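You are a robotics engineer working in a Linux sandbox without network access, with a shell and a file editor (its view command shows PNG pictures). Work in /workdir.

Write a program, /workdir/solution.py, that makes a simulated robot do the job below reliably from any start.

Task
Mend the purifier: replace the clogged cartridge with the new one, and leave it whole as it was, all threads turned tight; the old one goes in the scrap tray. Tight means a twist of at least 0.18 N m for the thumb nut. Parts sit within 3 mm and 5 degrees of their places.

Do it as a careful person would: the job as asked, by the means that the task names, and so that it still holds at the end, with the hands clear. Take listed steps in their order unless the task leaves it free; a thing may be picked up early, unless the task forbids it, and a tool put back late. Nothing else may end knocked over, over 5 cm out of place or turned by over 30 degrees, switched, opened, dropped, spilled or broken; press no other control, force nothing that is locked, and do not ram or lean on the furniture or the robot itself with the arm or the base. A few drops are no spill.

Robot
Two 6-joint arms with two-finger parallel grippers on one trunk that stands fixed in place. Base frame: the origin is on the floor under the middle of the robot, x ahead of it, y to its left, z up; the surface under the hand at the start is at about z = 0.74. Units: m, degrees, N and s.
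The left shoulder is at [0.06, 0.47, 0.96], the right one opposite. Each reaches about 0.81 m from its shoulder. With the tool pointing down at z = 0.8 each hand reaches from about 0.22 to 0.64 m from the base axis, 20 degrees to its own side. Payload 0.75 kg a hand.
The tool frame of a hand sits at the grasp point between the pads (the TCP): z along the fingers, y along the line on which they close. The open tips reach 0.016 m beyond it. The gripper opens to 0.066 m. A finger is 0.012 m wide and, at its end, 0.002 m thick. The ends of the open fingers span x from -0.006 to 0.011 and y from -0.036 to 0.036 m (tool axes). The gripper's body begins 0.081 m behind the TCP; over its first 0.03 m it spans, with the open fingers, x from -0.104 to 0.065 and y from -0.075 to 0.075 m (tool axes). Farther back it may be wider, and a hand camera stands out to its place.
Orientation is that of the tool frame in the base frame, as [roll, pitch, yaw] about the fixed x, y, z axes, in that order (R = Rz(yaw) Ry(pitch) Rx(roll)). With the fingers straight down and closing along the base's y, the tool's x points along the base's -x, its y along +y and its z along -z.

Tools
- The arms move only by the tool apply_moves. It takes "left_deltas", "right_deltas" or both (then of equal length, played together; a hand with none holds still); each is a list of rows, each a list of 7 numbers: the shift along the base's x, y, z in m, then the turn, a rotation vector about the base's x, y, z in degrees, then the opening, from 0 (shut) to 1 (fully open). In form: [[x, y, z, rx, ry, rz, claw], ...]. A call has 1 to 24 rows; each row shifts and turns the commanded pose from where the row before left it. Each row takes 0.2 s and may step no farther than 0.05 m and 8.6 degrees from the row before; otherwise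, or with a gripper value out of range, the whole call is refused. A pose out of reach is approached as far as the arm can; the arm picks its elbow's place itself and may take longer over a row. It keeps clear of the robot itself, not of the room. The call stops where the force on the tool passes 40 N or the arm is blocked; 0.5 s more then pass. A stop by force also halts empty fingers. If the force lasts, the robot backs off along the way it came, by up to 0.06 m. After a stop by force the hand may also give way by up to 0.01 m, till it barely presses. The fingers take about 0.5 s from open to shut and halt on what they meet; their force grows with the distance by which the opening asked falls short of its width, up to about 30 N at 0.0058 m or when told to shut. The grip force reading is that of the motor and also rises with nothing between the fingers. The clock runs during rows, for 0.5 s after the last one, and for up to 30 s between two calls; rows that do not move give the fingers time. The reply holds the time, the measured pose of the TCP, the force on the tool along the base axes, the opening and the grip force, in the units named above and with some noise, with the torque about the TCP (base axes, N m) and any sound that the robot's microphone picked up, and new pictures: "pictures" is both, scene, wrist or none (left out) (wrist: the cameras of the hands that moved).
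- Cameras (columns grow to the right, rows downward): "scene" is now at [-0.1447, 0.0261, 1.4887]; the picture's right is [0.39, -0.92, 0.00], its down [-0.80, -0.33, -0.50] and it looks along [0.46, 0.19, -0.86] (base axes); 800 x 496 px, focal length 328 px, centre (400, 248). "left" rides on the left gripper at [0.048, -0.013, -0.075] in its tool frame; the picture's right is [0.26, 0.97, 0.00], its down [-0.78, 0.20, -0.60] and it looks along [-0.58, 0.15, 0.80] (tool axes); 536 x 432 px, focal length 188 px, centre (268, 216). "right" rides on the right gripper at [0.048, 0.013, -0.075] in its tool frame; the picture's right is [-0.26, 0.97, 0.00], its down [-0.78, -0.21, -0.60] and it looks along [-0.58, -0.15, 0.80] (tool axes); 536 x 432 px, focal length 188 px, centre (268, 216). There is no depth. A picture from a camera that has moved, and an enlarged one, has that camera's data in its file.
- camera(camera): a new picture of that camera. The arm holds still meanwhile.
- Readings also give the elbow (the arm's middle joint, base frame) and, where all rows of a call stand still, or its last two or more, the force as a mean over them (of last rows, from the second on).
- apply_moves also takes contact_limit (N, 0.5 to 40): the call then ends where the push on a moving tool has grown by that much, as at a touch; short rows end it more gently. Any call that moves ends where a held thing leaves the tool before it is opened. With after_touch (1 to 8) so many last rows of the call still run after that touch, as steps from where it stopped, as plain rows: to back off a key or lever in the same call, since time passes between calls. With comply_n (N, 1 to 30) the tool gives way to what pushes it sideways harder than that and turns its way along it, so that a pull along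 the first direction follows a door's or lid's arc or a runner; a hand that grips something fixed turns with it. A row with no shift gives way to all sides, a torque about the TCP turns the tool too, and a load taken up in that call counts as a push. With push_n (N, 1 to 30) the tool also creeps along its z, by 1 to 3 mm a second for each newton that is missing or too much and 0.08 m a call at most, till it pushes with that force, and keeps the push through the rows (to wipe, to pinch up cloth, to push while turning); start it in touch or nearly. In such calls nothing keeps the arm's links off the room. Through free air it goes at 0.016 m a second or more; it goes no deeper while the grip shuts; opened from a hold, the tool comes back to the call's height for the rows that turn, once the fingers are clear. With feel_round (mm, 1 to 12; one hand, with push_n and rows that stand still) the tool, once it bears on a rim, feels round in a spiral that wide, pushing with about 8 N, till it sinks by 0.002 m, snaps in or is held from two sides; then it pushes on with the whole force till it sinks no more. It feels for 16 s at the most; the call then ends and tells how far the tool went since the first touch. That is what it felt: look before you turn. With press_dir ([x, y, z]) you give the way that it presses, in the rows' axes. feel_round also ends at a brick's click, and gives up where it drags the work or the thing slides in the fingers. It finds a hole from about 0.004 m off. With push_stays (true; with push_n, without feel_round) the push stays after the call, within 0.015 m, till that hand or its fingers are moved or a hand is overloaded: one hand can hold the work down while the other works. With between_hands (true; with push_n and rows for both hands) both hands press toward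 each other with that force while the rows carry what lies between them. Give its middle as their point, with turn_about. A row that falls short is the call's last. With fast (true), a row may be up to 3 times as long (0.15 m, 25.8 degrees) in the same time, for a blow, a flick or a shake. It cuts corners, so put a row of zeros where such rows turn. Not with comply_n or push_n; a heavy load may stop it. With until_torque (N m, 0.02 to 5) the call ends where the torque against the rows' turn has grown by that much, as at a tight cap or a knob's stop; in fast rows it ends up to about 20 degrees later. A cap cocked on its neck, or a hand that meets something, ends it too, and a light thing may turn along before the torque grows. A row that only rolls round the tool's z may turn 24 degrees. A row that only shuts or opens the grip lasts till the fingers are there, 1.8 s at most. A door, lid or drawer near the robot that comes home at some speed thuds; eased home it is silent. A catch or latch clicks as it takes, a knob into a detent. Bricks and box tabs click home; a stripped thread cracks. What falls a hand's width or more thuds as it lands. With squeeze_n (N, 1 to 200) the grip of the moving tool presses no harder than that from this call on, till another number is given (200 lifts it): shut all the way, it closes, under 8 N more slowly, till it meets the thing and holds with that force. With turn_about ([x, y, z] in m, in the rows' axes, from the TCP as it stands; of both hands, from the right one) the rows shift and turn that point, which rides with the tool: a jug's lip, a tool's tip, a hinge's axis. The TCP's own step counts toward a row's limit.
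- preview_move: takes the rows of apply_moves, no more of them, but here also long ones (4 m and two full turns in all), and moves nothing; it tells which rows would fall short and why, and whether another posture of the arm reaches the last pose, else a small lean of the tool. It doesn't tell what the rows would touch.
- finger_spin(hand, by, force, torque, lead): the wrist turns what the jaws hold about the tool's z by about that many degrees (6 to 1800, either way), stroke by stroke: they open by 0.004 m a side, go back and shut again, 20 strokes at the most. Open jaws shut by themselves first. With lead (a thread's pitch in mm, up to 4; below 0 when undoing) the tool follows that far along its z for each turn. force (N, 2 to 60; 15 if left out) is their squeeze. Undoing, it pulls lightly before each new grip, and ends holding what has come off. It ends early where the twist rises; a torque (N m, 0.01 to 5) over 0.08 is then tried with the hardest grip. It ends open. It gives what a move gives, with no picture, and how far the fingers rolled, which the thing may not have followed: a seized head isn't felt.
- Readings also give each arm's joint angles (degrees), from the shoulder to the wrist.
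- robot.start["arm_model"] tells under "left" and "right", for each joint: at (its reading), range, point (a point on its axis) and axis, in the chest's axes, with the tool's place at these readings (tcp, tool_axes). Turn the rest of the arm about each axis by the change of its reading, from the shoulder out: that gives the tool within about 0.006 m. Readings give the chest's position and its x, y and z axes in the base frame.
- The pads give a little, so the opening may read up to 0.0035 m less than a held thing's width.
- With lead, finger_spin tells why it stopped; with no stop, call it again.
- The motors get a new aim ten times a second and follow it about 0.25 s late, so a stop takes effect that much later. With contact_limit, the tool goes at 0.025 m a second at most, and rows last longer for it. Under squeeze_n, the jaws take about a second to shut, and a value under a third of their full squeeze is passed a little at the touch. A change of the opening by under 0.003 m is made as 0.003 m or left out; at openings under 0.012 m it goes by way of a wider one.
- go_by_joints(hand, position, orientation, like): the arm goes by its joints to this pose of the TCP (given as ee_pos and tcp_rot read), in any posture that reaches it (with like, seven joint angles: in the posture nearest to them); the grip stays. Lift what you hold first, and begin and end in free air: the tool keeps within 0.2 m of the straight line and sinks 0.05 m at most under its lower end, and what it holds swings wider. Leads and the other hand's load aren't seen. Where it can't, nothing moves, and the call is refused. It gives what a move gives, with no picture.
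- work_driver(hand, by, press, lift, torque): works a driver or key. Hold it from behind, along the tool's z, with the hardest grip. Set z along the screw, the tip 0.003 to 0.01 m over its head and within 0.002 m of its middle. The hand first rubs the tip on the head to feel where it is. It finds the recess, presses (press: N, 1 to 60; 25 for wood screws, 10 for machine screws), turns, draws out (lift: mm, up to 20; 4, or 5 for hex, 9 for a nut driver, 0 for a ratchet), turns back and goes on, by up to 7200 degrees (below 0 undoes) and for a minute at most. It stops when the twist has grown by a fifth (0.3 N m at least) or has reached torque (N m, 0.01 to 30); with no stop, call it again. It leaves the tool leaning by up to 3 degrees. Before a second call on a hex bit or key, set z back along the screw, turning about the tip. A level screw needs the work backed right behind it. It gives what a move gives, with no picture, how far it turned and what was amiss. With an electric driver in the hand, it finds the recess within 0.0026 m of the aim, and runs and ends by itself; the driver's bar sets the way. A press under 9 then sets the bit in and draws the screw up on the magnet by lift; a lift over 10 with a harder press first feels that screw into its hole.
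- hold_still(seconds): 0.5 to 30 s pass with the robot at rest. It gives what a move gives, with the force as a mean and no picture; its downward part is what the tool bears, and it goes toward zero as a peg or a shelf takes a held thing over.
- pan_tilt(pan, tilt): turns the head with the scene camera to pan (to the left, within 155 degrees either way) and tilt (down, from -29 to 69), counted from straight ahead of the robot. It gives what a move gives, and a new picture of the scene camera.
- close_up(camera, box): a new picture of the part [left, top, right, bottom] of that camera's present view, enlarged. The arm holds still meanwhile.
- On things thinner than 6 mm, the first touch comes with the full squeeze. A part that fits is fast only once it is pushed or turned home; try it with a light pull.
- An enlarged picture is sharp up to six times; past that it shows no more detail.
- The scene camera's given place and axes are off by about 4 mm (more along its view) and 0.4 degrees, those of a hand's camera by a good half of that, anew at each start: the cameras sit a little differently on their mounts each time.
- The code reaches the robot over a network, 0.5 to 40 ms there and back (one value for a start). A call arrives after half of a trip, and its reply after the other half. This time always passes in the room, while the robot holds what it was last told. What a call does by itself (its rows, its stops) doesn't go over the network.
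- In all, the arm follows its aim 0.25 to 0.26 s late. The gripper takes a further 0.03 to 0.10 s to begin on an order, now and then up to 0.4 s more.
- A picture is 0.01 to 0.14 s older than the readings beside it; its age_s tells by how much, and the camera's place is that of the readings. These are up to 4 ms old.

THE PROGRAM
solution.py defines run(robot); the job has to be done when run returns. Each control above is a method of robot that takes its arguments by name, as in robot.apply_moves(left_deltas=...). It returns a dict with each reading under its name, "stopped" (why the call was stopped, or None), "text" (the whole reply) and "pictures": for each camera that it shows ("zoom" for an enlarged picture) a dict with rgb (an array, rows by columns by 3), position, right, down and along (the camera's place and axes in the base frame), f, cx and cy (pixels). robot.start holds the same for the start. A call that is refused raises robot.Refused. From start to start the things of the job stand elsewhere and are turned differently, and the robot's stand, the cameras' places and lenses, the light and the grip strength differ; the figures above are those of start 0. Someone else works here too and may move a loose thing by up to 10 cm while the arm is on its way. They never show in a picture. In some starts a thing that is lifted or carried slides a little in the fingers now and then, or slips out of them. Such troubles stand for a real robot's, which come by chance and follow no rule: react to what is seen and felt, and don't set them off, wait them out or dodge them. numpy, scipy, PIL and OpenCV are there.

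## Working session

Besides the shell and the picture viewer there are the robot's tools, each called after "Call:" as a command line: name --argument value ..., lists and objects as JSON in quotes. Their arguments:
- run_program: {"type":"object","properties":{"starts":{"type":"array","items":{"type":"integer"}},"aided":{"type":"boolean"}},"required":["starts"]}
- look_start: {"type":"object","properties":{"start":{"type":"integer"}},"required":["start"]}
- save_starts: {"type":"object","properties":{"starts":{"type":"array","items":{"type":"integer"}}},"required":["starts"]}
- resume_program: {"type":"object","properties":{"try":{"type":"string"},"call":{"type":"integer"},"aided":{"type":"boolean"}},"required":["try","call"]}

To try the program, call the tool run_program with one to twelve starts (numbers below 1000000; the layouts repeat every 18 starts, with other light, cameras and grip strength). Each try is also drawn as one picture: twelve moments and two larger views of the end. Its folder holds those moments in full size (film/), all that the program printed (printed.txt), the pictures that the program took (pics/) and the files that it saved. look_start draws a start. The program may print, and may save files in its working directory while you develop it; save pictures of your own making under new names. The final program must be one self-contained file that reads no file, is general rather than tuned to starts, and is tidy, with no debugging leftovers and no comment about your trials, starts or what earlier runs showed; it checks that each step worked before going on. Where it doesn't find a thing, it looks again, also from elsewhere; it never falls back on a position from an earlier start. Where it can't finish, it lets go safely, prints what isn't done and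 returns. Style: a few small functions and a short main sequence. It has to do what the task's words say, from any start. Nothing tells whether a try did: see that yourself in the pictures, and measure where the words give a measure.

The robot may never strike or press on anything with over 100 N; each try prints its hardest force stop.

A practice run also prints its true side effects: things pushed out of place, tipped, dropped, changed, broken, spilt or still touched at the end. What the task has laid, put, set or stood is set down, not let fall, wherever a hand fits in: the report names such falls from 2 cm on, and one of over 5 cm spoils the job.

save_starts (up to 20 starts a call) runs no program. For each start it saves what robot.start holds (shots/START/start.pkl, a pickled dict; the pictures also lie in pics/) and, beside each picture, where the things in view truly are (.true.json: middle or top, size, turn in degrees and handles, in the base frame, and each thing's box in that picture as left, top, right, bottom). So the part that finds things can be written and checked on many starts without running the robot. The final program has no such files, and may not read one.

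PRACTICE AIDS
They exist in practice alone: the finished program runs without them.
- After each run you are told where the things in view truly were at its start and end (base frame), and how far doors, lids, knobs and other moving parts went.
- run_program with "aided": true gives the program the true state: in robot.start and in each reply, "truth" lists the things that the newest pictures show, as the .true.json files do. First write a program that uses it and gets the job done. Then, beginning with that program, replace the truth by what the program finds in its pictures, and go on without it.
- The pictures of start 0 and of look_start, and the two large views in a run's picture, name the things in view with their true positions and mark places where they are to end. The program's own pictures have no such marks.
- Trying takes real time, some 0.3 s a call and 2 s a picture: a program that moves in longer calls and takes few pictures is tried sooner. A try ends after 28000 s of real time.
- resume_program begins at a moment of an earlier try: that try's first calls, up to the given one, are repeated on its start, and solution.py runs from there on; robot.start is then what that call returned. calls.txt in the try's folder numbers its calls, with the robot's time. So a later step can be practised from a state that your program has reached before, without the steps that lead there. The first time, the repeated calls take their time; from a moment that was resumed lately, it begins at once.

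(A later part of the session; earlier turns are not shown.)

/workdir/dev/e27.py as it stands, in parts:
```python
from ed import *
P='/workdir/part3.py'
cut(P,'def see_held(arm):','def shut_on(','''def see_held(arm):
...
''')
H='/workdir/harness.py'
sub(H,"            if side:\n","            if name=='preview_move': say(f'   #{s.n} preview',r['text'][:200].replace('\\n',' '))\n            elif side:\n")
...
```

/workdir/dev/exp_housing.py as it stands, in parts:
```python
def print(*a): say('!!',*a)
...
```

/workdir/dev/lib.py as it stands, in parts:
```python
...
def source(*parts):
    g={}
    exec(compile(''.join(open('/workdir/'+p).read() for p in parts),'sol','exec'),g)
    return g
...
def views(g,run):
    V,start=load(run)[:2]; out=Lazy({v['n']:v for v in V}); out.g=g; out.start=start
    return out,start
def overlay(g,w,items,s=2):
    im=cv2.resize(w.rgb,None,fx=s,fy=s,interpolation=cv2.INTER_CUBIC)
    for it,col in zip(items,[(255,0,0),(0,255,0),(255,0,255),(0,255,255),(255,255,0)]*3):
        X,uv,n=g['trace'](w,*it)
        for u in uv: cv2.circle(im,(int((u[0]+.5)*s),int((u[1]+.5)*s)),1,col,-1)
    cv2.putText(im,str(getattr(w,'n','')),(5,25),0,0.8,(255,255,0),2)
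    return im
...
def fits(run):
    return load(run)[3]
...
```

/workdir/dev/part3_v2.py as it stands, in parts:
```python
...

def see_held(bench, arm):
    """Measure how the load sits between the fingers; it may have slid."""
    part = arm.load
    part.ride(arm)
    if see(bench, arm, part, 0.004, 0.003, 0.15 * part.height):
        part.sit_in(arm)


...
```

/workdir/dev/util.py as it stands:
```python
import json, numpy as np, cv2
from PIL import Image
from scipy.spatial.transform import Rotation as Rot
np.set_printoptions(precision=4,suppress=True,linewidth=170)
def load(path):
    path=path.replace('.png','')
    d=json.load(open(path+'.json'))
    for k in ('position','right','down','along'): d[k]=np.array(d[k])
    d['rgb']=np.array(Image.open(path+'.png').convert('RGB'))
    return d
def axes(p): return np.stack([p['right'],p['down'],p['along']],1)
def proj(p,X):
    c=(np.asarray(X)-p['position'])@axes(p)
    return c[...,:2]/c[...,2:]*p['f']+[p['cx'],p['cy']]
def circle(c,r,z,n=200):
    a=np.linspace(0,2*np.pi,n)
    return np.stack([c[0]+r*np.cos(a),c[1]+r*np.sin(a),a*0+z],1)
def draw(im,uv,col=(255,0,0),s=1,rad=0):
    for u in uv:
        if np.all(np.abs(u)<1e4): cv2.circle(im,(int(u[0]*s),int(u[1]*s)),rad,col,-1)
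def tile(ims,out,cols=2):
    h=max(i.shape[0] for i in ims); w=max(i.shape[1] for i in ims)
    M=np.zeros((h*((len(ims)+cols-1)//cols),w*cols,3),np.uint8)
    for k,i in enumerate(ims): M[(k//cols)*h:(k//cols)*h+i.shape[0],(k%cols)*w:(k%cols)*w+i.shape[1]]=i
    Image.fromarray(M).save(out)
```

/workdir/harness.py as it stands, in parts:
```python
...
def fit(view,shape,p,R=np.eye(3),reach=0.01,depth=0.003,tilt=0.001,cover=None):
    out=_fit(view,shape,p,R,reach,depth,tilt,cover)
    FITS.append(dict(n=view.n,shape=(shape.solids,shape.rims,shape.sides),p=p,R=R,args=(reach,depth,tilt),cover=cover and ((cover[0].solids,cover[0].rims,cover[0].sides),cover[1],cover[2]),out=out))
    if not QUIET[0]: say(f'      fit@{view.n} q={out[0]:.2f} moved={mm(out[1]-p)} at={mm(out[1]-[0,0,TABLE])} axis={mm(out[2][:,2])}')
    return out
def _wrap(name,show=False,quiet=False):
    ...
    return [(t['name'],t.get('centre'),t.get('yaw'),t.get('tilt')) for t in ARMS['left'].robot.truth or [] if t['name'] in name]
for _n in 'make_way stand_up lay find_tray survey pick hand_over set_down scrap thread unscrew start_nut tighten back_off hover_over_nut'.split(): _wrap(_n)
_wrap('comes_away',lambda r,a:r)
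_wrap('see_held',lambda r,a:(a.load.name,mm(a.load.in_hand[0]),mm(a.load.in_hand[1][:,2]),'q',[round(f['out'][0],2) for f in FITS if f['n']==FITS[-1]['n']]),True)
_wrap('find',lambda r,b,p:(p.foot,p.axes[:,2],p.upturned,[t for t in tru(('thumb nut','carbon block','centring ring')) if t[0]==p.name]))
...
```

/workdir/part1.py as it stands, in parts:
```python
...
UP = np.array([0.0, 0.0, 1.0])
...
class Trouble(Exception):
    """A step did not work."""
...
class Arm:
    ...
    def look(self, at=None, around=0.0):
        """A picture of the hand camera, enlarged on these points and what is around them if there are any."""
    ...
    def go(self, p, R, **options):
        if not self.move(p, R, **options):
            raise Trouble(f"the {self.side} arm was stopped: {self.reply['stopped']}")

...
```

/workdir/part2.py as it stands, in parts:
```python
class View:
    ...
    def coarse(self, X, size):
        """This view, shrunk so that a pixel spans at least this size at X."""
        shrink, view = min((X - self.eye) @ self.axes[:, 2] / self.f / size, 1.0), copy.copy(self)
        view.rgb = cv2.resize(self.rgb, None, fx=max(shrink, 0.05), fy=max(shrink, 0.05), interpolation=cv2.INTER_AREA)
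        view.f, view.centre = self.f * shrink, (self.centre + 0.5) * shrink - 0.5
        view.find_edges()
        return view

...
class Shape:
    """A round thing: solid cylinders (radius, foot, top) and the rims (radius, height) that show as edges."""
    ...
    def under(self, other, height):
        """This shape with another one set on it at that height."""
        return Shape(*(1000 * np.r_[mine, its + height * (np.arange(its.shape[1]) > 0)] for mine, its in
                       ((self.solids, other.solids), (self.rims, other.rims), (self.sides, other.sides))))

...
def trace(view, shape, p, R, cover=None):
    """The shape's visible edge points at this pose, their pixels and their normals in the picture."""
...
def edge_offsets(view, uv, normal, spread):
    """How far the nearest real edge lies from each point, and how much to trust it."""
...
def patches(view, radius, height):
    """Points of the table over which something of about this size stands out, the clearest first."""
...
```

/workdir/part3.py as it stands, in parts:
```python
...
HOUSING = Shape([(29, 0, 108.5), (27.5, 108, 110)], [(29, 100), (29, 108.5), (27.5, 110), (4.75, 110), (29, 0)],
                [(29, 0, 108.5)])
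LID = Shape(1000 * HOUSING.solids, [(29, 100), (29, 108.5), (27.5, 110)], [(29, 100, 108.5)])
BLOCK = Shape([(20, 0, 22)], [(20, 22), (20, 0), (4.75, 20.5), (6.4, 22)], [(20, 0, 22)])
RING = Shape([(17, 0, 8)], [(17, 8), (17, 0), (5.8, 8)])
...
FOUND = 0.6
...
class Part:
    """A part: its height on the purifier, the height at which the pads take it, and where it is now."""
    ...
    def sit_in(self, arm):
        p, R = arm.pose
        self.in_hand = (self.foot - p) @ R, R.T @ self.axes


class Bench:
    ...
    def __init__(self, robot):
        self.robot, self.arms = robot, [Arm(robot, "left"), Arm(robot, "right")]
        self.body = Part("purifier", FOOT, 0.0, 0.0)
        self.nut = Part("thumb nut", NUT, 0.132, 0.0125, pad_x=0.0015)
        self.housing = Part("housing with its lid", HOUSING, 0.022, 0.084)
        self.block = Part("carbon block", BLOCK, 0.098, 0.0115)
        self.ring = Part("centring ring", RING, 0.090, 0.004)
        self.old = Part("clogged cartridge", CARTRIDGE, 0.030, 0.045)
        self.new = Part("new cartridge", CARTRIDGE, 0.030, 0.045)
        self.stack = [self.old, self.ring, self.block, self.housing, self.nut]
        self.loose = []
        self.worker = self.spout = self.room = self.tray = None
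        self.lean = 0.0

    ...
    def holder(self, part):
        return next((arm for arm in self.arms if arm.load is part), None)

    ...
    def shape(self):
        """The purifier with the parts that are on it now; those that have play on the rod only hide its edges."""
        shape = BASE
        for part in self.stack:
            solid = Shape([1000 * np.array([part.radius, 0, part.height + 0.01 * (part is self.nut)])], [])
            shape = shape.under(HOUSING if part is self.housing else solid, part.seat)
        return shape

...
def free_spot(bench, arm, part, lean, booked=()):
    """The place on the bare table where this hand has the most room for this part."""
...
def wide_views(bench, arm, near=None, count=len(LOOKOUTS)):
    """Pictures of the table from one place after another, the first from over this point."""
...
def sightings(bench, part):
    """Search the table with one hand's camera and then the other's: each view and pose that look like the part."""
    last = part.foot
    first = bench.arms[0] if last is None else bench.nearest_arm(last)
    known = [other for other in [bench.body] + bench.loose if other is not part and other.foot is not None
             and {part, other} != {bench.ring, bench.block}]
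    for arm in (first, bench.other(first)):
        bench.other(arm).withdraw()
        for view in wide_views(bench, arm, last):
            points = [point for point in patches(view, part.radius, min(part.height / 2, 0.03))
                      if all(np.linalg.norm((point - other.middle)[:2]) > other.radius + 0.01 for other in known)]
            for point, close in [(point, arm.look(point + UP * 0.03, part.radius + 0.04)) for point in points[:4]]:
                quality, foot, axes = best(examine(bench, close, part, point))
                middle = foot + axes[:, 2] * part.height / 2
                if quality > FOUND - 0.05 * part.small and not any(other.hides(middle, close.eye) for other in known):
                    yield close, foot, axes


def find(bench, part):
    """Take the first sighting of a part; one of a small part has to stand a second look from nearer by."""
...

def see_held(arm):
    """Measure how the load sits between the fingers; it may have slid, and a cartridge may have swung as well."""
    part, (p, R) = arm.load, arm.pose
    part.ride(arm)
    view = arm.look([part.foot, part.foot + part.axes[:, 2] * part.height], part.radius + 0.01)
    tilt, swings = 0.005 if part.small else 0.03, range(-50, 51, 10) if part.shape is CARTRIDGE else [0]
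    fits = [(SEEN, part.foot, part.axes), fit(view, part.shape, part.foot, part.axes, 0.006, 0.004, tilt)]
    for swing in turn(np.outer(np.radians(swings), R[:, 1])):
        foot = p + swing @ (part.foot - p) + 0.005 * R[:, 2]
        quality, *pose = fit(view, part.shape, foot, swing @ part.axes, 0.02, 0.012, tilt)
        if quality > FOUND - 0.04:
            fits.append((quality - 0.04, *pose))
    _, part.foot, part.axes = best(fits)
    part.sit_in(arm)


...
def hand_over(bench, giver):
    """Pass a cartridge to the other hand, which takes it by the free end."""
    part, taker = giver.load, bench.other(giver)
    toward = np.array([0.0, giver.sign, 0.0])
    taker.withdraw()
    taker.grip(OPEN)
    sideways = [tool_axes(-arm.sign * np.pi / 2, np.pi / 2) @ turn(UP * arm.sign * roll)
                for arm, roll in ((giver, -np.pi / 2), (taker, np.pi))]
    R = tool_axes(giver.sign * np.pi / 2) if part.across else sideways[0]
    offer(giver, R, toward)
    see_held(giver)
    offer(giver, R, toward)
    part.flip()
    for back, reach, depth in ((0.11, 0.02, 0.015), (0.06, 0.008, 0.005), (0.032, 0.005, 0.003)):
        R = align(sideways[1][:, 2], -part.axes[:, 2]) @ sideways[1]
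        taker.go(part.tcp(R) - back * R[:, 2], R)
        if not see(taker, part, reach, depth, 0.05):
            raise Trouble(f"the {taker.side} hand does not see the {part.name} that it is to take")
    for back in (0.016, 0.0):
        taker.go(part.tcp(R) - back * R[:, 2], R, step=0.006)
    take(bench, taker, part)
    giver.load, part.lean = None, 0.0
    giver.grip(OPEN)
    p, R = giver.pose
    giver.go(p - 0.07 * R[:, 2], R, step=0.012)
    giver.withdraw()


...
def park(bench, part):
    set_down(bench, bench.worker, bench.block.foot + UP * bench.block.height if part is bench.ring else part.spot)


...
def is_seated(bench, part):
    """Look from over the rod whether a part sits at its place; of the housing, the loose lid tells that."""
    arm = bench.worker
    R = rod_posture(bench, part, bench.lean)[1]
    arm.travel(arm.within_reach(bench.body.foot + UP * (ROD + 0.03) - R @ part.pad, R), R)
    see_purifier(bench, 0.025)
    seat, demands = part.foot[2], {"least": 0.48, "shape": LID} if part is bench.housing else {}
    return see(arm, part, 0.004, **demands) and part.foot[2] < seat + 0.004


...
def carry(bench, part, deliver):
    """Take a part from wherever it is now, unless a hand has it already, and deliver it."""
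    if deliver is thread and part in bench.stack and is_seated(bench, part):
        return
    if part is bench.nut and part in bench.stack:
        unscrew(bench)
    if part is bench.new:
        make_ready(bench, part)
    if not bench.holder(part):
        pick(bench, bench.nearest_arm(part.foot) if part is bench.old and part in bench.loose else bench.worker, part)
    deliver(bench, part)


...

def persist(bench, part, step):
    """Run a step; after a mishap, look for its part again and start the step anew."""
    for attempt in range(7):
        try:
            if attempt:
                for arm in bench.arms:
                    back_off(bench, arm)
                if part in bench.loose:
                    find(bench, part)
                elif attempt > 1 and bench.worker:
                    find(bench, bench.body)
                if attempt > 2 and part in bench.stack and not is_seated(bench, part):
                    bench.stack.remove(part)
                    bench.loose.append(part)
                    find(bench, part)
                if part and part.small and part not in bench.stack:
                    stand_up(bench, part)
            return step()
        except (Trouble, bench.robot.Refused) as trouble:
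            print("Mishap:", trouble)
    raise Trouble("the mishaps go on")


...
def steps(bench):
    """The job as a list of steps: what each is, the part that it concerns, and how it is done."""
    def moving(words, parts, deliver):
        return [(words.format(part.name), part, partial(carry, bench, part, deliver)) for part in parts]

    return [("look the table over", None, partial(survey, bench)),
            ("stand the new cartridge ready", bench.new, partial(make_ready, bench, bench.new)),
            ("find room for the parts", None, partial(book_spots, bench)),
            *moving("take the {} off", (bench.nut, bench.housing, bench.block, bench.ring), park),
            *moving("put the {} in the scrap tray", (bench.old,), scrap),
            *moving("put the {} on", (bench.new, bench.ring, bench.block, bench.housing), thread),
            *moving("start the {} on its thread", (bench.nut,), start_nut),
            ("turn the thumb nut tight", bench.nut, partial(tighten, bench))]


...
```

```bash
cd /workdir/dev && cat > t3.py <<'EOF'
from lib import *
import glob,os,time
g=source('part1.py','part2.py','part3.py')
S=g['Shape']
LID=S([(26,0,6),(29,6,14.5),(27.5,14,16)],[(29,6),(29,14.5),(27.5,16),(4.75,16)],[(29,6,14.5)])
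H=g['HOUSING']
T1=S(1000*H.solids,[(29,0)],[(29,0,100)])
T2=S(1000*H.solids,[(29,0)],[])
ims=[]
runs=sys.argv[2:]
for run in runs:
    try: V,start=views(g,run)
    except Exception as e: print(run,e); continue
    seen=set()
    for f in fits(run):
        if len(f['shape'][1])==5 and np.allclose(f['shape'][1],H.rims) and f['args'][:2]==(0.006,0.004) and f['n'] not in seen:
            seen.add(f['n'])
            w=V[f['n']]; p,R=w.tcp,w.tool
            q,foot,ax=g['fit'](w,LID,f['p']+f['R'][:,2]*0.094+0.012*R[:,2],f['R'],0.01,0.016,0.15)
            pose=(foot-ax[:,2]*0.094,ax)
            qh,*pose2=g['fit'](w,H,*pose,0.002,0.002,0.02)
            fine=w.coarse(foot,0.00025)
            o=[]
            for sh in (T1,T2):
                X,uv,n=g['trace'](fine,sh,*pose2)
                o.append((len(X),round(float(g['edge_offsets'](fine,uv,n,1.5)[1].mean()),2) if len(X) else None))
            T={t['name']:t for t in w.truth}
            gap=(T['housing lid']['centre'][2]-T['clear housing']['centre'][2]) if 'housing lid' in T and 'clear housing' in T else np.nan
            print(run,f['n'],'qH=%.2f qL=%.2f qH2=%.2f'%(f['out'][0],q,qh),o,'ALONE' if abs(gap-0.052)>0.001 else '',flush=True)
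            if len(ims)<12 and (len(seen)==1 or abs(gap-0.052)>0.001): ims.append(overlay(g,w,[(H,*pose2)],1))
tile(ims,sys.argv[1],4)
EOF
python t3.py o.png 027_start200 028_start111 028_start152 028_start200 027_start204 027_start205 027_start191 > t2a.txt & python t3.py o2.png 027_start152 027_start167 027_start172 027_start174 027_start179  027_start201 027_start202 027_start203 028_start204 028_start148 > t2b.txt; wait; cat t2a.txt t2b.txt
```

```text
027_start200 255 qH=0.34 qL=0.78 qH2=0.59 [(100, 0.19), (34, 0.13)] ALONE
028_start111 210 qH=0.24 qL=0.78 qH2=0.57 [(97, 0.13), (31, 0.08)] ALONE
028_start152 217 qH=0.78 qL=0.80 qH2=0.78 [(99, 0.86), (33, 0.77)] 
028_start152 254 qH=0.77 qL=0.78 qH2=0.77 [(98, 0.9), (32, 0.77)] 
028_start152 291 qH=0.77 qL=0.79 qH2=0.77 [(98, 0.9), (32, 0.8)] 
028_start152 328 qH=0.75 qL=0.76 qH2=0.76 [(97, 0.88), (31, 0.77)] 
028_start152 366 qH=0.76 qL=0.77 qH2=0.77 [(98, 0.91), (32, 0.79)] 
028_start152 401 qH=0.76 qL=0.76 qH2=0.76 [(98, 0.91), (32, 0.78)] 
028_start152 437 qH=0.46 qL=0.84 qH2=0.67 [(97, 0.47), (31, 0.36)] ALONE
028_start200 227 qH=0.75 qL=0.81 qH2=0.76 [(101, 0.92), (35, 0.93)] 
028_start200 264 qH=0.77 qL=0.79 qH2=0.77 [(101, 0.93), (35, 0.92)] 
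028_start200 302 qH=0.41 qL=0.78 qH2=0.71 [(101, 0.87), (35, 0.85)] ALONE
027_start204 281 qH=0.80 qL=0.82 qH2=0.80 [(100, 0.93), (38, 0.93)] 
027_start204 598 qH=0.78 qL=0.82 qH2=0.78 [(99, 0.88), (37, 0.93)] 
027_start205 222 qH=0.67 qL=0.69 qH2=0.67 [(97, 0.79), (31, 0.5)] 
027_start205 567 qH=0.73 qL=0.74 qH2=0.74 [(97, 0.89), (31, 0.85)] 
027_start191 199 qH=0.71 qL=0.72 qH2=0.72 [(98, 0.84), (32, 0.79)] 
027_start191 547 qH=0.76 qL=0.79 qH2=0.76 [(97, 0.89), (31, 0.81)] 
027_start152 269 qH=0.76 qL=0.77 qH2=0.76 [(98, 0.91), (32, 0.87)] 
027_start152 606 qH=0.77 qL=0.78 qH2=0.77 [(98, 0.92), (32, 0.82)] 
027_start167 199 qH=0.78 qL=0.79 qH2=0.79 [(97, 0.91), (31, 0.72)] 
027_start167 516 qH=0.84 qL=0.84 qH2=0.84 [(97, 0.96), (31, 0.9)] 
027_start172 191 qH=0.80 qL=0.83 qH2=0.80 [(100, 0.89), (34, 0.74)] 
027_start172 518 qH=0.80 qL=0.81 qH2=0.80 [(99, 0.9), (33, 0.78)] 
027_start174 201 qH=0.78 qL=0.82 qH2=0.77 [(97, 0.86), (31, 0.71)] 
027_start174 544 qH=0.81 qL=0.85 qH2=0.81 [(97, 0.91), (31, 0.92)] 
027_start179 202 qH=0.72 qL=0.73 qH2=0.72 [(96, 0.86), (30, 0.7)] 
027_start179 532 qH=0.74 qL=0.76 qH2=0.74 [(96, 0.9), (30, 0.88)] 
027_start201 201 qH=0.82 qL=0.83 qH2=0.82 [(99, 0.9), (33, 0.75)] 
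027_start201 538 qH=0.84 qL=0.83 qH2=0.83 [(98, 0.96), (32, 0.93)] 
027_start202 283 qH=0.75 qL=0.80 qH2=0.74 [(103, 0.76), (37, 0.59)] 
027_start202 694 qH=0.77 qL=0.85 qH2=0.77 [(103, 0.86), (37, 0.89)] 
027_start203 205 qH=0.71 qL=0.71 qH2=0.71 [(98, 0.86), (32, 0.64)] 
027_start203 543 qH=0.74 qL=0.77 qH2=0.74 [(97, 0.86), (31, 0.79)] 
028_start204 212 qH=0.83 qL=0.85 qH2=0.83 [(100, 0.93), (38, 0.94)] 
028_start204 249 qH=0.85 qL=0.86 qH2=0.85 [(101, 0.96), (37, 0.94)] 
028_start204 287 qH=0.84 qL=0.85 qH2=0.84 [(100, 0.96), (36, 0.95)] 
028_start204 324 qH=0.50 qL=0.78 qH2=0.80 [(101, 0.97), (35, 0.96)] 
028_start204 357 qH=0.84 qL=0.86 qH2=0.84 [(102, 0.96), (37, 0.96)] 
028_start204 392 qH=0.80 qL=0.86 qH2=0.80 [(104, 0.94), (38, 0.95)] 
028_start204 428 qH=0.81 qL=0.84 qH2=0.81 [(102, 0.95), (38, 0.94)] 
028_start204 452 qH=0.82 qL=0.83 qH2=0.81 [(104, 0.96), (38, 0.94)] 
028_start148 214 qH=0.84 qL=0.89 qH2=0.84 [(104, 0.87), (38, 0.7)] 
028_start148 253 qH=0.74 qL=0.88 qH2=0.80 [(103, 0.85), (37, 0.7)] 
028_start148 292 qH=0.84 qL=0.89 qH2=0.83 [(104, 0.86), (38, 0.68)] 
028_start148 332 qH=0.81 qL=0.88 qH2=0.81 [(103, 0.85), (37, 0.7)] 
028_start148 367 qH=0.82 qL=0.88 qH2=0.82 [(103, 0.86), (37, 0.7)] 
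028_start148 403 qH=0.81 qL=0.87 qH2=0.78 [(103, 0.82), (37, 0.65)] 
028_start148 438 qH=0.83 qL=0.88 qH2=0.83 [(103, 0.88), (37, 0.71)] 
028_start148 467 qH=0.84 qL=0.89 qH2=0.80 [(103, 0.8), (37, 0.57)] 
```

View /workdir/dev/o.png

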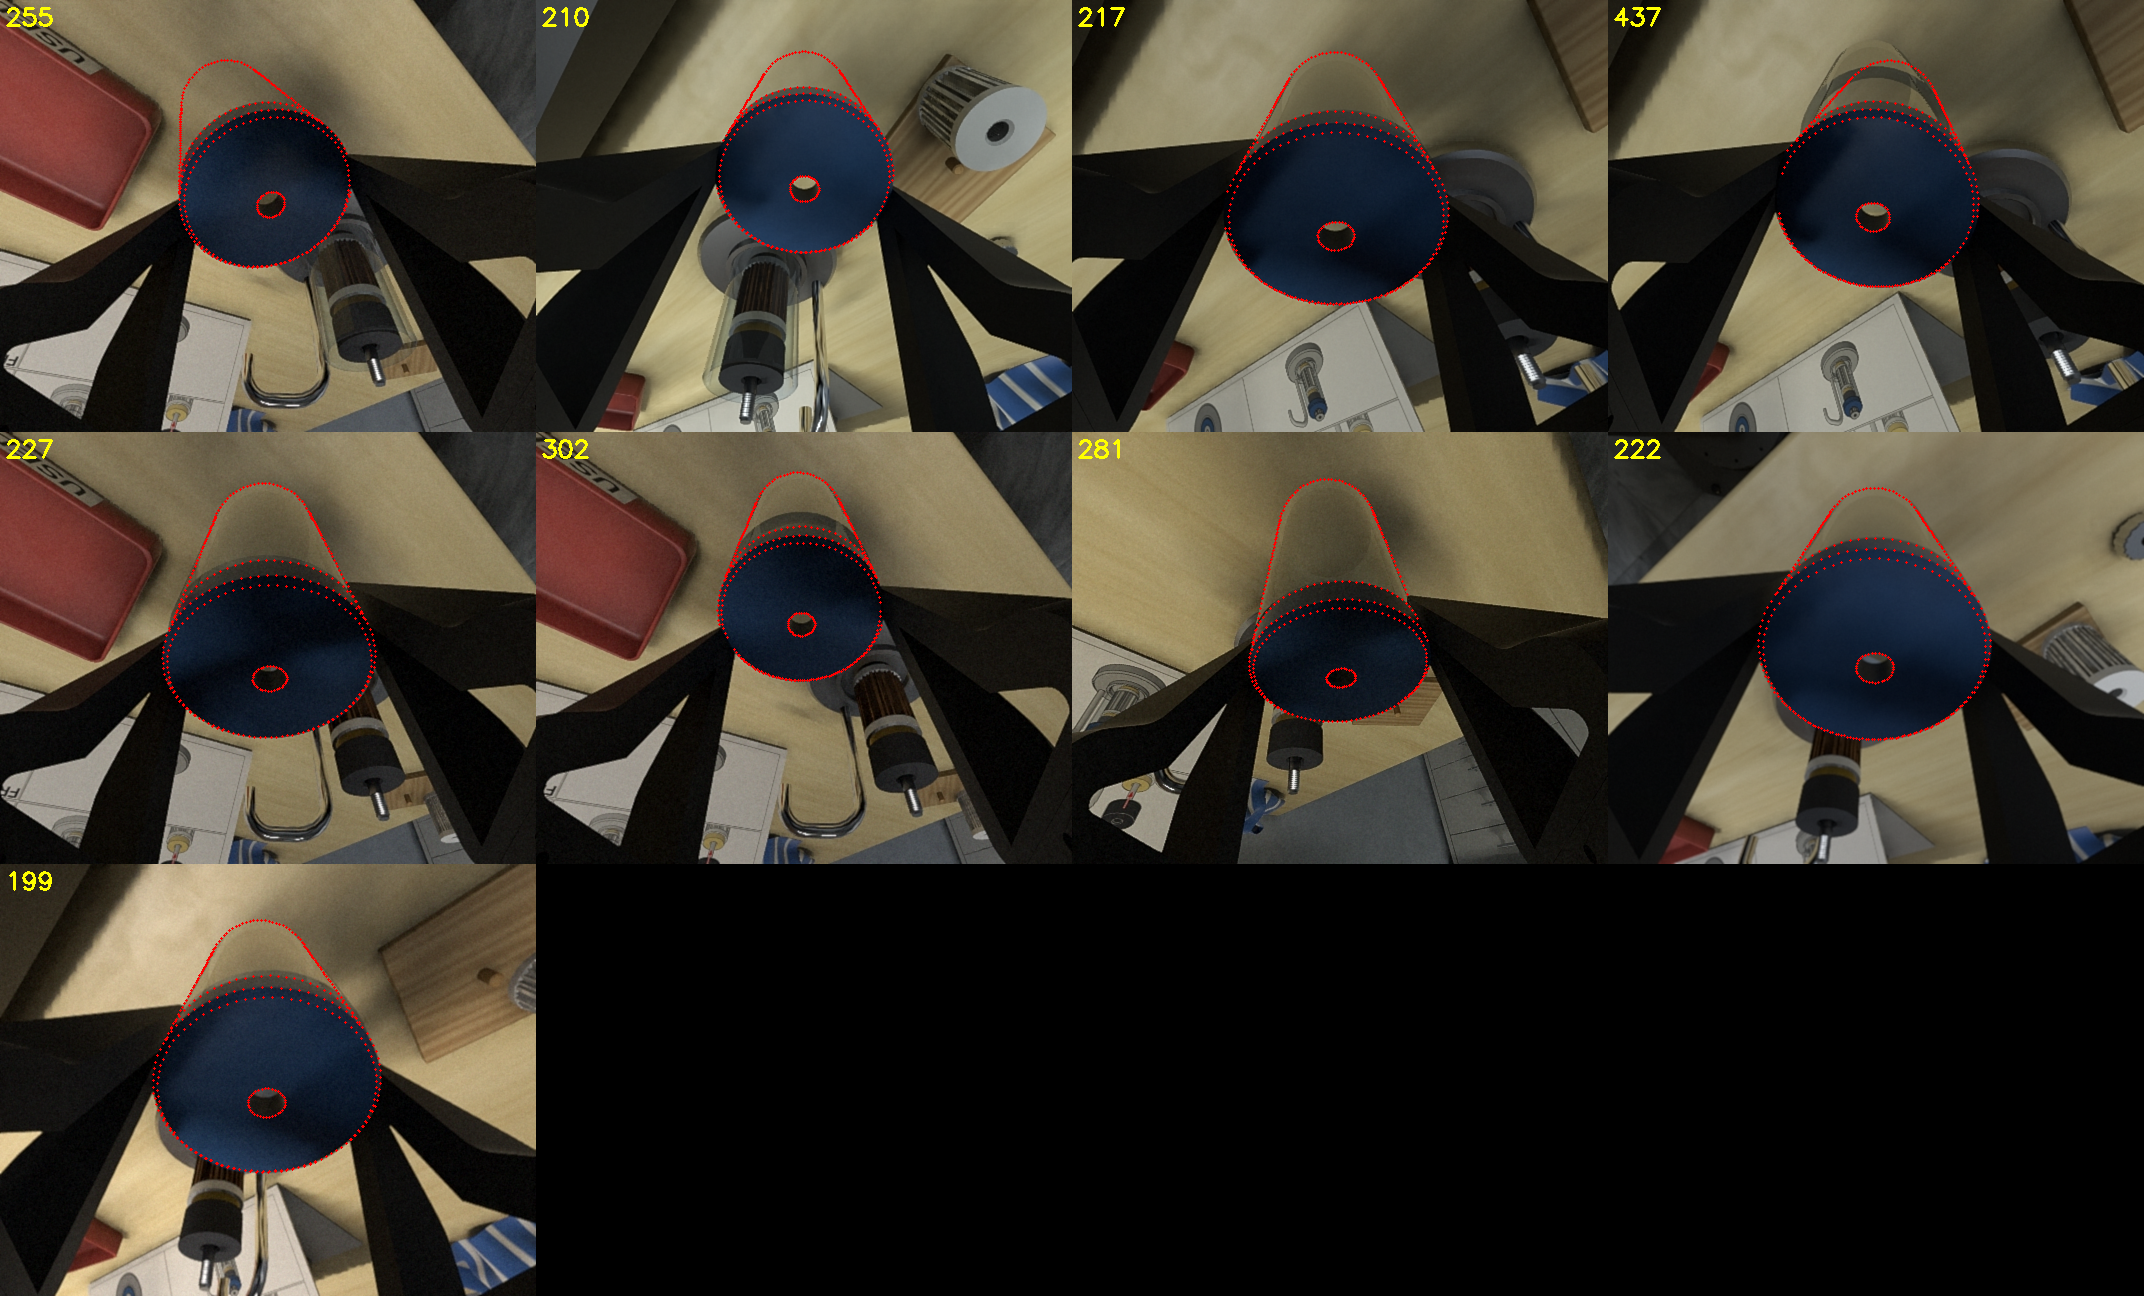

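```bash
cd /workdir/dev && cat ed.py && for i in 1 2 3; do cp ../part$i.py part${i}_v11.py; done && cat > e28.py <<'EOF'
from ed import *
P='/workdir/part3.py'
s=open(P).read()
def rep(a,b):
    global s
    assert s.count(a)==1,(s.count(a),a)
    s=s.replace(a,b)
rep('''LID = Shape(1000 * HOUSING.solids, [(29, 100), (29, 108.5), (27.5, 110)], [(29, 100, 108.5)])
''','''BRIM = Shape(1000 * HOUSING.solids, [(29, 100), (29, 108.5), (27.5, 110)], [(29, 100, 108.5)])
WALL = Shape(1000 * HOUSING.solids, [(29, 0)], [(29, 0, 100)])
TUBE = Shape([(29, 0, 100)], [(29, 100), (26, 100), (29, 0)], [(29, 0, 100)])
LID = Shape([(26, 0, 6), (29, 6, 14.5), (27.5, 14, 16)], [(29, 6), (29, 14.5), (27.5, 16), (4.75, 16)], [(29, 6, 14.5)])
''')
rep('''Part("housing with its lid", HOUSING, 0.022, 0.084)
''','''Part("housing", HOUSING, 0.022, 0.084)
        self.lid = Part("lid", LID, 0.116, 0.013)
''')
rep("shape.under(HOUSING if part is self.housing else solid, part.seat)","shape.under(part.shape if part is self.housing else solid, part.seat)")
rep('''def see_held(arm):
''','''def see_lid(bench, arm, view):
    """Place the held housing by its lid. If the fingers have the lid alone, the two go separately from now on."""
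    housing, lid, (p, R) = bench.housing, bench.lid, arm.pose
    rise = lid.seat - housing.seat
    guess = housing.foot + housing.axes[:, 2] * rise + 0.012 * R[:, 2]
    quality, lid.foot, lid.axes = fit(view, LID, guess, housing.axes, 0.01, 0.016, 0.15)
    if quality < FOUND:
        return
    _, housing.foot, housing.axes = fit(view, HOUSING, lid.foot - lid.axes[:, 2] * rise, lid.axes, 0.002, 0.002, 0.02)
    sharp, slid = view.coarse(lid.foot, 0.00025), (lid.foot - p) @ R[:, 2]
    wall = edge_offsets(sharp, *trace(sharp, WALL, housing.foot, housing.axes)[1:], 1.5)[1].mean()
    if slid > 0.02 or slid > 0.004 and wall < FOUND:
        arm.load, lid.lean = lid, housing.lean
        lid.sit_in(arm)
        housing.shape, housing.foot, housing.axes = TUBE, bench.body.foot, np.eye(3)
        bench.loose.append(housing)
        raise Trouble("the housing slipped out from under its lid")


def see_held(bench, arm):
''')
rep('''    tilt, swings = 0.005 if''','''    if part.shape is HOUSING:
        see_lid(bench, arm, view)
    tilt, swings = 0.005 if''')
rep("see_held(giver)","see_held(bench, giver)")
s=s.replace("    see_held(arm)\n","    see_held(bench, arm)\n")
rep('''    seat, demands = part.foot[2], {"least": 0.48, "shape": LID} if part is bench.housing else {}
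''','''    seat, demands = part.foot[2], {"least": 0.48, "shape": BRIM} if part.shape is HOUSING else {}
''')
rep('''    if deliver is thread and part in bench.stack and is_seated(bench, part):
        return
''','''    if part is bench.lid and bench.housing.shape is HOUSING:
        return
    if deliver is thread and part in bench.stack and is_seated(bench, part):
        return
''')
rep('''def persist(bench, part, step):''','''def look_for(bench, part):
    """Find a stray part: on the rod if it was last near there, else on the table."""
    if bench.holder(bench.lid):
        bench.lid.spot = free_spot(bench, bench.worker, bench.lid, bench.lean, [bench.housing])
        park(bench, bench.lid)
    last = part.foot
    if np.linalg.norm((last - bench.body.foot)[:2]) < 0.05:
        bench.loose.remove(part)
        bench.stack.append(part)
        if is_seated(bench, part):
            return
        bench.loose.append(bench.stack.pop())
        part.foot = part.spot if part.shape is TUBE else last
    find(bench, part)


def persist(bench, part, step):''')
rep('''                if part in bench.loose:
                    find(bench, part)
''','''                if part in bench.loose:
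                    look_for(bench, part)
''')
rep("(bench.new, bench.ring, bench.block, bench.housing), thread)","(bench.new, bench.ring, bench.block, bench.housing, bench.lid), thread)")
rep('''            points = [point for point in patches(view, part.radius, min(part.height / 2, 0.03))
''','''            points = patches(view, part.radius, min(part.height / 2, 0.03))
            points = [point for point in (np.linspace(last, bench.body.foot, 5) if part.shape is TUBE else points)
''')
open(P,'w').write(s)
h=open('/workdir/harness.py').read()
h=h.replace("_wrap('see_held',lambda r,a:","_wrap('see_held',lambda r,b,a:").replace("'make_way stand_up","'look_for is_seated make_way stand_up")
open('/workdir/harness.py','w').write(h)
EOF
python e28.py && cd .. && grep -n "see_held\|LID\b" part3.py
cat > dev/exp_lid.py <<'EOF'


_take=take; COUNT=[0]
def take(bench,arm,part):
    if part is bench.housing:
        COUNT[0]+=1
        if COUNT[0]==WHICH[0]:
            arm.go(arm.pose[0]+UP*0.022,arm.pose[1],step=0.006); part.foot=part.foot+UP*0.022
    _take(bench,arm,part)
WHICH=[0]
_sd=set_down
def set_down(bench,arm,spot):
    part=arm.load
    try: _sd(bench,arm,spot)
    finally:
        if part.shape is TUBE and not arm.load:
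            for v in wide_views(bench,arm,spot,3): arm.look(spot+UP*0.05,0.08)
_steps=steps
def steps(bench):
    WHICH[0]=1+int(abs(bench.robot.start['left_ee_pos'][0])*1e4)%2
    builtins.print('which',WHICH)
    S=_steps(bench)
    return [s for s in S if not any(w in s[0] for w in ('cartridge','ring','block'))]
EOF
cat part1.py part2.py part3.py harness.py dev/exp_lid.py > solution.py; python -c "import ast;ast.parse(open('solution.py').read())"; python dev/undefined.py
```

```text
def sub(path, old, new, n=1):
    s=open(path).read(); assert s.count(old)==n,(path,old[:60],s.count(old)); open(path,'w').write(s.replace(old,new))
def cut(path, start, end, new):
    s=open(path).read(); a=s.index(start); b=s.index(end,a) if end else len(s); open(path,'w').write(s[:a]+new+s[b:])
13:LID = Shape([(26, 0, 6), (29, 6, 14.5), (27.5, 14, 16)], [(29, 6), (29, 14.5), (27.5, 16), (4.75, 16)], [(29, 6, 14.5)])
97:        self.lid = Part("lid", LID, 0.116, 0.013)
368:    quality, lid.foot, lid.axes = fit(view, LID, guess, housing.axes, 0.01, 0.016, 0.15)
382:def see_held(bench, arm):
482:    see_held(bench, giver)
534:        see_held(bench, arm)
651:    see_held(bench, arm)
674:        see_held(bench, arm)
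unused set() lines 1511 long []
```

```bash
cd /workdir && ls runs | tail -3 && wc -l solution.py && tail -22 solution.py && grep -n "def look_for" -A 18 part3.py
```

```text
028_start189
028_start200
028_start204
1616 solution.py

_take=take; COUNT=[0]
def take(bench,arm,part):
    if part is bench.housing:
        COUNT[0]+=1
        if COUNT[0]==WHICH[0]:
            arm.go(arm.pose[0]+UP*0.022,arm.pose[1],step=0.006); part.foot=part.foot+UP*0.022
    _take(bench,arm,part)
WHICH=[0]
_sd=set_down
def set_down(bench,arm,spot):
    part=arm.load
    try: _sd(bench,arm,spot)
    finally:
        if part.shape is TUBE and not arm.load:
            for v in wide_views(bench,arm,spot,3): arm.look(spot+UP*0.05,0.08)
_steps=steps
def steps(bench):
    WHICH[0]=1+int(abs(bench.robot.start['left_ee_pos'][0])*1e4)%2
    builtins.print('which',WHICH)
    S=_steps(bench)
    return [s for s in S if not any(w in s[0] for w in ('cartridge','ring','block'))]
835:def look_for(bench, part):
836-    """Find a stray part: on the rod if it was last near there, else on the table."""
837-    if bench.holder(bench.lid):
838-        bench.lid.spot = free_spot(bench, bench.worker, bench.lid, bench.lean, [bench.housing])
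839-        park(bench, bench.lid)
840-    last = part.foot
841-    if np.linalg.norm((last - bench.body.foot)[:2]) < 0.05:
842-        bench.loose.remove(part)
843-        bench.stack.append(part)
844-        if is_seated(bench, part):
845-            return
846-        bench.loose.append(bench.stack.pop())
847-        part.foot = part.spot if part.shape is TUBE else last
848-    find(bench, part)
849-
850-
851-def persist(bench, part, step):
852-    """Run a step; after a mishap, look for its part again and start the step anew."""
853-    for attempt in range(7):
```

Call:
run_program --starts '[21,23,27,28,29,30]' --aided true

```text
start 21: the program ran to its end; ended at 628 s after 456 calls; force stops 0; side effects: none; picture: runs/029_start21/film.png
truly, at the start (base frame, m): purifier base middle [0.336, 0.028, 0.811], turned -55.0 degrees; centring ring middle [0.331, 0.035, 0.766], turned -55.0 degrees; centring ring middle [0.331, 0.035, 0.834], turned -55.0 degrees; carbon block middle [0.331, 0.035, 0.849], turned -55.0 degrees; clear housing middle [0.331, 0.035, 0.812], turned -55.0 degrees; housing lid middle [0.331, 0.035, 0.864], turned -55.0 degrees; new cartridge middle [0.32, 0.219, 0.78], turned 138.0 degrees; thumb nut middle [0.331, 0.035, 0.879], turned -55.0 degrees; clogged cartridge middle [0.331, 0.035, 0.8], turned -55.0 degrees; filter scrap top [0.347, -0.356, 0.744], turned -66.0 degrees; parts board middle [0.36, 0.2, 0.752], turned -73.0 degrees; scrap tray middle [0.347, -0.356, 0.755], turned -66.0 degrees; leaflet middle [0.573, -0.287, 0.873], turned -97.0 degrees
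truly, at the end (base frame, m): purifier base middle [0.335, 0.028, 0.811], turned -55.0 degrees; centring ring middle [0.332, 0.035, 0.766], turned -55.0 degrees; centring ring middle [0.331, 0.035, 0.834], turned -56.0 degrees; carbon block middle [0.332, 0.035, 0.849], turned -56.0 degrees; clear housing middle [0.33, 0.034, 0.812], turned -55.0 degrees; housing lid middle [0.33, 0.034, 0.864], turned -71.0 degrees; new cartridge middle [0.32, 0.219, 0.78], turned 138.0 degrees; thumb nut middle [0.331, 0.035, 0.879], turned -46.0 degrees; clogged cartridge middle [0.332, 0.035, 0.8], turned -55.0 degrees; filter scrap top [0.347, -0.356, 0.744], turned -66.0 degrees; scrap tray middle [0.347, -0.356, 0.755], turned -66.0 degrees; parts board middle [0.36, 0.2, 0.752], turned -73.0 degrees; leaflet middle [0.573, -0.287, 0.873], turned -97.0 degrees
which [2]
Mishap: the housing slipped out from under its lid

start 23: the program ran to its end; ended at 598 s after 422 calls; force stops 0; side effects: none; picture: runs/029_start23/film.png
truly, at the start (base frame, m): purifier base middle [0.358, 0.121, 0.811], turned -131.0 degrees; centring ring middle [0.363, 0.127, 0.766], turned -131.0 degrees; centring ring middle [0.363, 0.127, 0.834], turned -131.0 degrees; carbon block middle [0.363, 0.127, 0.849], turned -131.0 degrees; clear housing middle [0.363, 0.127, 0.812], turned -131.0 degrees; housing lid middle [0.363, 0.127, 0.864], turned -131.0 degrees; new cartridge middle [0.459, 0.324, 0.78], turned 142.0 degrees; thumb nut middle [0.363, 0.127, 0.879], turned -131.0 degrees; clogged cartridge middle [0.363, 0.127, 0.8], turned -131.0 degrees; filter scrap top [0.375, -0.232, 0.744], turned -96.0 degrees; parts board middle [0.408, 0.291, 0.752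], turned -104.0 degrees; scrap tray middle [0.375, -0.232, 0.755], turned -96.0 degrees; leaflet middle [0.591, -0.189, 0.873], turned -86.0 degrees
truly, at the end (base frame, m): purifier base middle [0.358, 0.121, 0.811], turned -131.0 degrees; centring ring middle [0.363, 0.126, 0.766], turned -131.0 degrees; centring ring middle [0.364, 0.126, 0.834], turned -130.0 degrees; carbon block middle [0.364, 0.127, 0.849], turned -131.0 degrees; clear housing middle [0.363, 0.126, 0.812], turned -131.0 degrees; housing lid middle [0.364, 0.127, 0.864], turned -131.0 degrees; new cartridge middle [0.459, 0.324, 0.78], turned 142.0 degrees; thumb nut middle [0.363, 0.126, 0.879], turned 116.0 degrees; clogged cartridge middle [0.363, 0.126, 0.8], turned -131.0 degrees; filter scrap top [0.375, -0.232, 0.744], turned -96.0 degrees; scrap tray middle [0.375, -0.232, 0.755], turned -96.0 degrees; parts board middle [0.408, 0.291, 0.752], turned -104.0 degrees; leaflet middle [0.591, -0.189, 0.873], turned -86.0 degrees
which [2]
Mishap: the housing slipped out of the fingers
Mishap: the housing slipped out of the fingers

start 27: the program ran to its end; ended at 670 s after 459 calls; force stops 0; side effects: none; picture: runs/029_start27/film.png
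truly, at the start (base frame, m): purifier base middle [0.426, -0.132, 0.811], turned -139.0 degrees; centring ring middle [0.432, -0.127, 0.766], turned -139.0 degrees; centring ring middle [0.432, -0.127, 0.834], turned -139.0 degrees; carbon block middle [0.432, -0.127, 0.849], turned -139.0 degrees; clear housing middle [0.432, -0.127, 0.812], turned -139.0 degrees; housing lid middle [0.432, -0.127, 0.864], turned -139.0 degrees; new cartridge middle [0.428, 0.143, 0.78], turned -37.0 degrees; thumb nut middle [0.432, -0.127, 0.879], turned -139.0 degrees; clogged cartridge middle [0.432, -0.127, 0.8], turned -139.0 degrees; filter scrap top [0.443, -0.374, 0.744], turned -98.0 degrees; parts board middle [0.477, 0.137, 0.752], turned -110.0 degrees; scrap tray middle [0.443, -0.374, 0.755], turned -98.0 degrees; leaflet middle [0.659, -0.265, 0.873], turned -94.0 degrees
truly, at the end (base frame, m): purifier base middle [0.426, -0.132, 0.811], turned -139.0 degrees; centring ring middle [0.431, -0.127, 0.766], turned -139.0 degrees; centring ring middle [0.431, -0.127, 0.834], turned -139.0 degrees; carbon block middle [0.431, -0.127, 0.849], turned -139.0 degrees; clear housing middle [0.431, -0.127, 0.812], turned -136.0 degrees; housing lid middle [0.431, -0.127, 0.864], turned -150.0 degrees; new cartridge middle [0.428, 0.143, 0.78], turned -37.0 degrees; thumb nut middle [0.431, -0.127, 0.879], turned -125.0 degrees; clogged cartridge middle [0.431, -0.127, 0.8], turned -139.0 degrees; filter scrap top [0.443, -0.374, 0.744], turned -98.0 degrees; scrap tray middle [0.443, -0.374, 0.755], turned -98.0 degrees; parts board middle [0.477, 0.137, 0.752], turned -110.0 degrees
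which [2]
Mishap: the housing slipped out from under its lid

start 28: the program ran to its end; ended at 657 s after 463 calls; force stops 0; side effects: none; picture: runs/029_start28/film.png
truly, at the start (base frame, m): purifier base middle [0.474, 0.122, 0.811], turned -113.0 degrees; centring ring middle [0.477, 0.129, 0.766], turned -113.0 degrees; centring ring middle [0.477, 0.129, 0.834], turned -113.0 degrees; carbon block middle [0.477, 0.129, 0.849], turned -113.0 degrees; clear housing middle [0.477, 0.129, 0.812], turned -113.0 degrees; housing lid middle [0.477, 0.129, 0.864], turned -113.0 degrees; new cartridge middle [0.386, 0.312, 0.78], turned -8.0 degrees; thumb nut middle [0.477, 0.129, 0.879], turned -113.0 degrees; clogged cartridge middle [0.477, 0.129, 0.8], turned -113.0 degrees; filter scrap top [0.328, -0.251, 0.744], turned -75.0 degrees; parts board middle [0.364, 0.284, 0.752], turned -89.0 degrees; leaflet middle [0.56, -0.196, 0.873], turned -93.0 degrees; scrap tray middle [0.328, -0.251, 0.755], turned -75.0 degrees; blue towel middle [0.789, 0.232, 0.77], its own corners [[0.863, 0.337, 0.754], [0.781, 0.25, 0.741], [0.786, 0.086, 0.741], [0.717, 0.266, 0.741]], 15% lying open
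truly, at the end (base frame, m): purifier base middle [0.473, 0.122, 0.811], turned -114.0 degrees; centring ring middle [0.476, 0.128, 0.766], turned -113.0 degrees; centring ring middle [0.476, 0.128, 0.834], turned -113.0 degrees; carbon block middle [0.476, 0.128, 0.849], turned -113.0 degrees; clear housing middle [0.476, 0.128, 0.812], turned -115.0 degrees; housing lid middle [0.476, 0.128, 0.864], turned -114.0 degrees; new cartridge middle [0.386, 0.312, 0.78], turned -8.0 degrees; thumb nut middle [0.476, 0.128, 0.879], turned 147.0 degrees; clogged cartridge middle [0.476, 0.128, 0.8], turned -113.0 degrees; filter scrap top [0.328, -0.251, 0.744], turned -75.0 degrees; scrap tray middle [0.328, -0.251, 0.755], turned -75.0 degrees; parts board middle [0.364, 0.284, 0.752], turned -89.0 degrees; leaflet middle [0.56, -0.196, 0.873], turned -93.0 degrees
which [2]
Mishap: the housing slipped out from under its lid

start 29: the program ran to its end; ended at 553 s after 380 calls; force stops 0; side effects: none; picture: runs/029_start29/film.png
truly, at the start (base frame, m): purifier base middle [0.354, 0.022, 0.811], turned -75.0 degrees; centring ring middle [0.352, 0.029, 0.766], turned -75.0 degrees; centring ring middle [0.352, 0.029, 0.834], turned -75.0 degrees; carbon block middle [0.352, 0.029, 0.849], turned -75.0 degrees; clear housing middle [0.352, 0.029, 0.812], turned -75.0 degrees; housing lid middle [0.352, 0.029, 0.864], turned -75.0 degrees; new cartridge middle [0.4, 0.278, 0.78], turned -64.0 degrees; thumb nut middle [0.352, 0.029, 0.879], turned -75.0 degrees; clogged cartridge middle [0.352, 0.029, 0.8], turned -75.0 degrees; filter scrap top [0.341, -0.286, 0.744], turned -102.0 degrees; leaflet middle [0.552, -0.209, 0.873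], turned -91.0 degrees; scrap tray middle [0.341, -0.286, 0.755], turned -102.0 degrees; parts board middle [0.372, 0.251, 0.752], turned -98.0 degrees
truly, at the end (base frame, m): purifier base middle [0.355, 0.022, 0.811], turned -76.0 degrees; centring ring middle [0.353, 0.029, 0.766], turned -76.0 degrees; centring ring middle [0.353, 0.029, 0.834], turned -76.0 degrees; carbon block middle [0.353, 0.029, 0.849], turned -76.0 degrees; clear housing middle [0.354, 0.028, 0.812], turned -76.0 degrees; housing lid middle [0.353, 0.029, 0.864], turned -76.0 degrees; new cartridge middle [0.4, 0.278, 0.78], turned -64.0 degrees; thumb nut middle [0.353, 0.029, 0.879], turned -72.0 degrees; clogged cartridge middle [0.353, 0.029, 0.8], turned -76.0 degrees; filter scrap top [0.341, -0.286, 0.744], turned -102.0 degrees; scrap tray middle [0.341, -0.286, 0.755], turned -102.0 degrees; parts board middle [0.372, 0.251, 0.752], turned -98.0 degrees; leaflet middle [0.552, -0.209, 0.873], turned -91.0 degrees
which [1]

start 30: the program ran to its end; ended at 538 s after 509 calls; force stops 1, the hardest at 40 N; side effects: none; picture: runs/029_start30/film.png
truly, at the start (base frame, m): purifier base middle [0.363, 0.015, 0.811], turned -75.0 degrees; centring ring middle [0.361, 0.022, 0.834], turned -75.0 degrees; carbon block middle [0.361, 0.022, 0.849], turned -75.0 degrees; clear housing middle [0.361, 0.022, 0.812], turned -75.0 degrees; housing lid middle [0.361, 0.022, 0.864], turned -75.0 degrees; new cartridge middle [0.394, 0.259, 0.78], turned -158.0 degrees; thumb nut middle [0.361, 0.022, 0.879], turned -75.0 degrees; clogged cartridge middle [0.361, 0.022, 0.8], turned -75.0 degrees; filter scrap top [0.344, -0.234, 0.744], turned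 -124.0 degrees; scrap tray middle [0.344, -0.234, 0.755], turned -124.0 degrees; leaflet middle [0.619, -0.182, 0.873], turned -81.0 degrees; parts board middle [0.412, 0.3, 0.752], turned -95.0 degrees
truly, at the end (base frame, m): purifier base middle [0.363, 0.015, 0.811], turned -75.0 degrees; centring ring middle [0.361, 0.022, 0.766], turned -75.0 degrees; centring ring middle [0.361, 0.022, 0.834], turned -75.0 degrees; carbon block middle [0.361, 0.022, 0.849], turned -75.0 degrees; clear housing middle [0.45, 0.209, 0.768], turned -125.0 degrees; housing lid middle [0.524, 0.159, 0.748], turned 179.0 degrees; new cartridge middle [0.393, 0.265, 0.78], turned -156.0 degrees; thumb nut middle [0.313, 0.29, 0.747], turned -172.0 degrees; clogged cartridge middle [0.361, 0.022, 0.8], turned -75.0 degrees; filter scrap top [0.344, -0.234, 0.744], turned -124.0 degrees; scrap tray middle [0.344, -0.234, 0.755], turned -124.0 degrees; parts board middle [0.409, 0.306, 0.752], turned -93.0 degrees; leaflet middle [0.619, -0.182, 0.873], turned -81.0 degrees
which [2]
Mishap: the housing slipped out from under its lid
Mishap: the left arm was stopped: stopped in row 11 (left hand): the force on the tool passed its limit at 40 N (the r
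Mishap: the lid does not stand where it was put
Mishap: the housing is nowhere to be seen
Mishap: the housing is nowhere to be seen
Mishap: the housing is nowhere to be seen
Mishap: the housing is nowhere to be seen
Not done: put the housing on; put the lid on; start the thumb nut on its thread; turn the thumb nut tight
```

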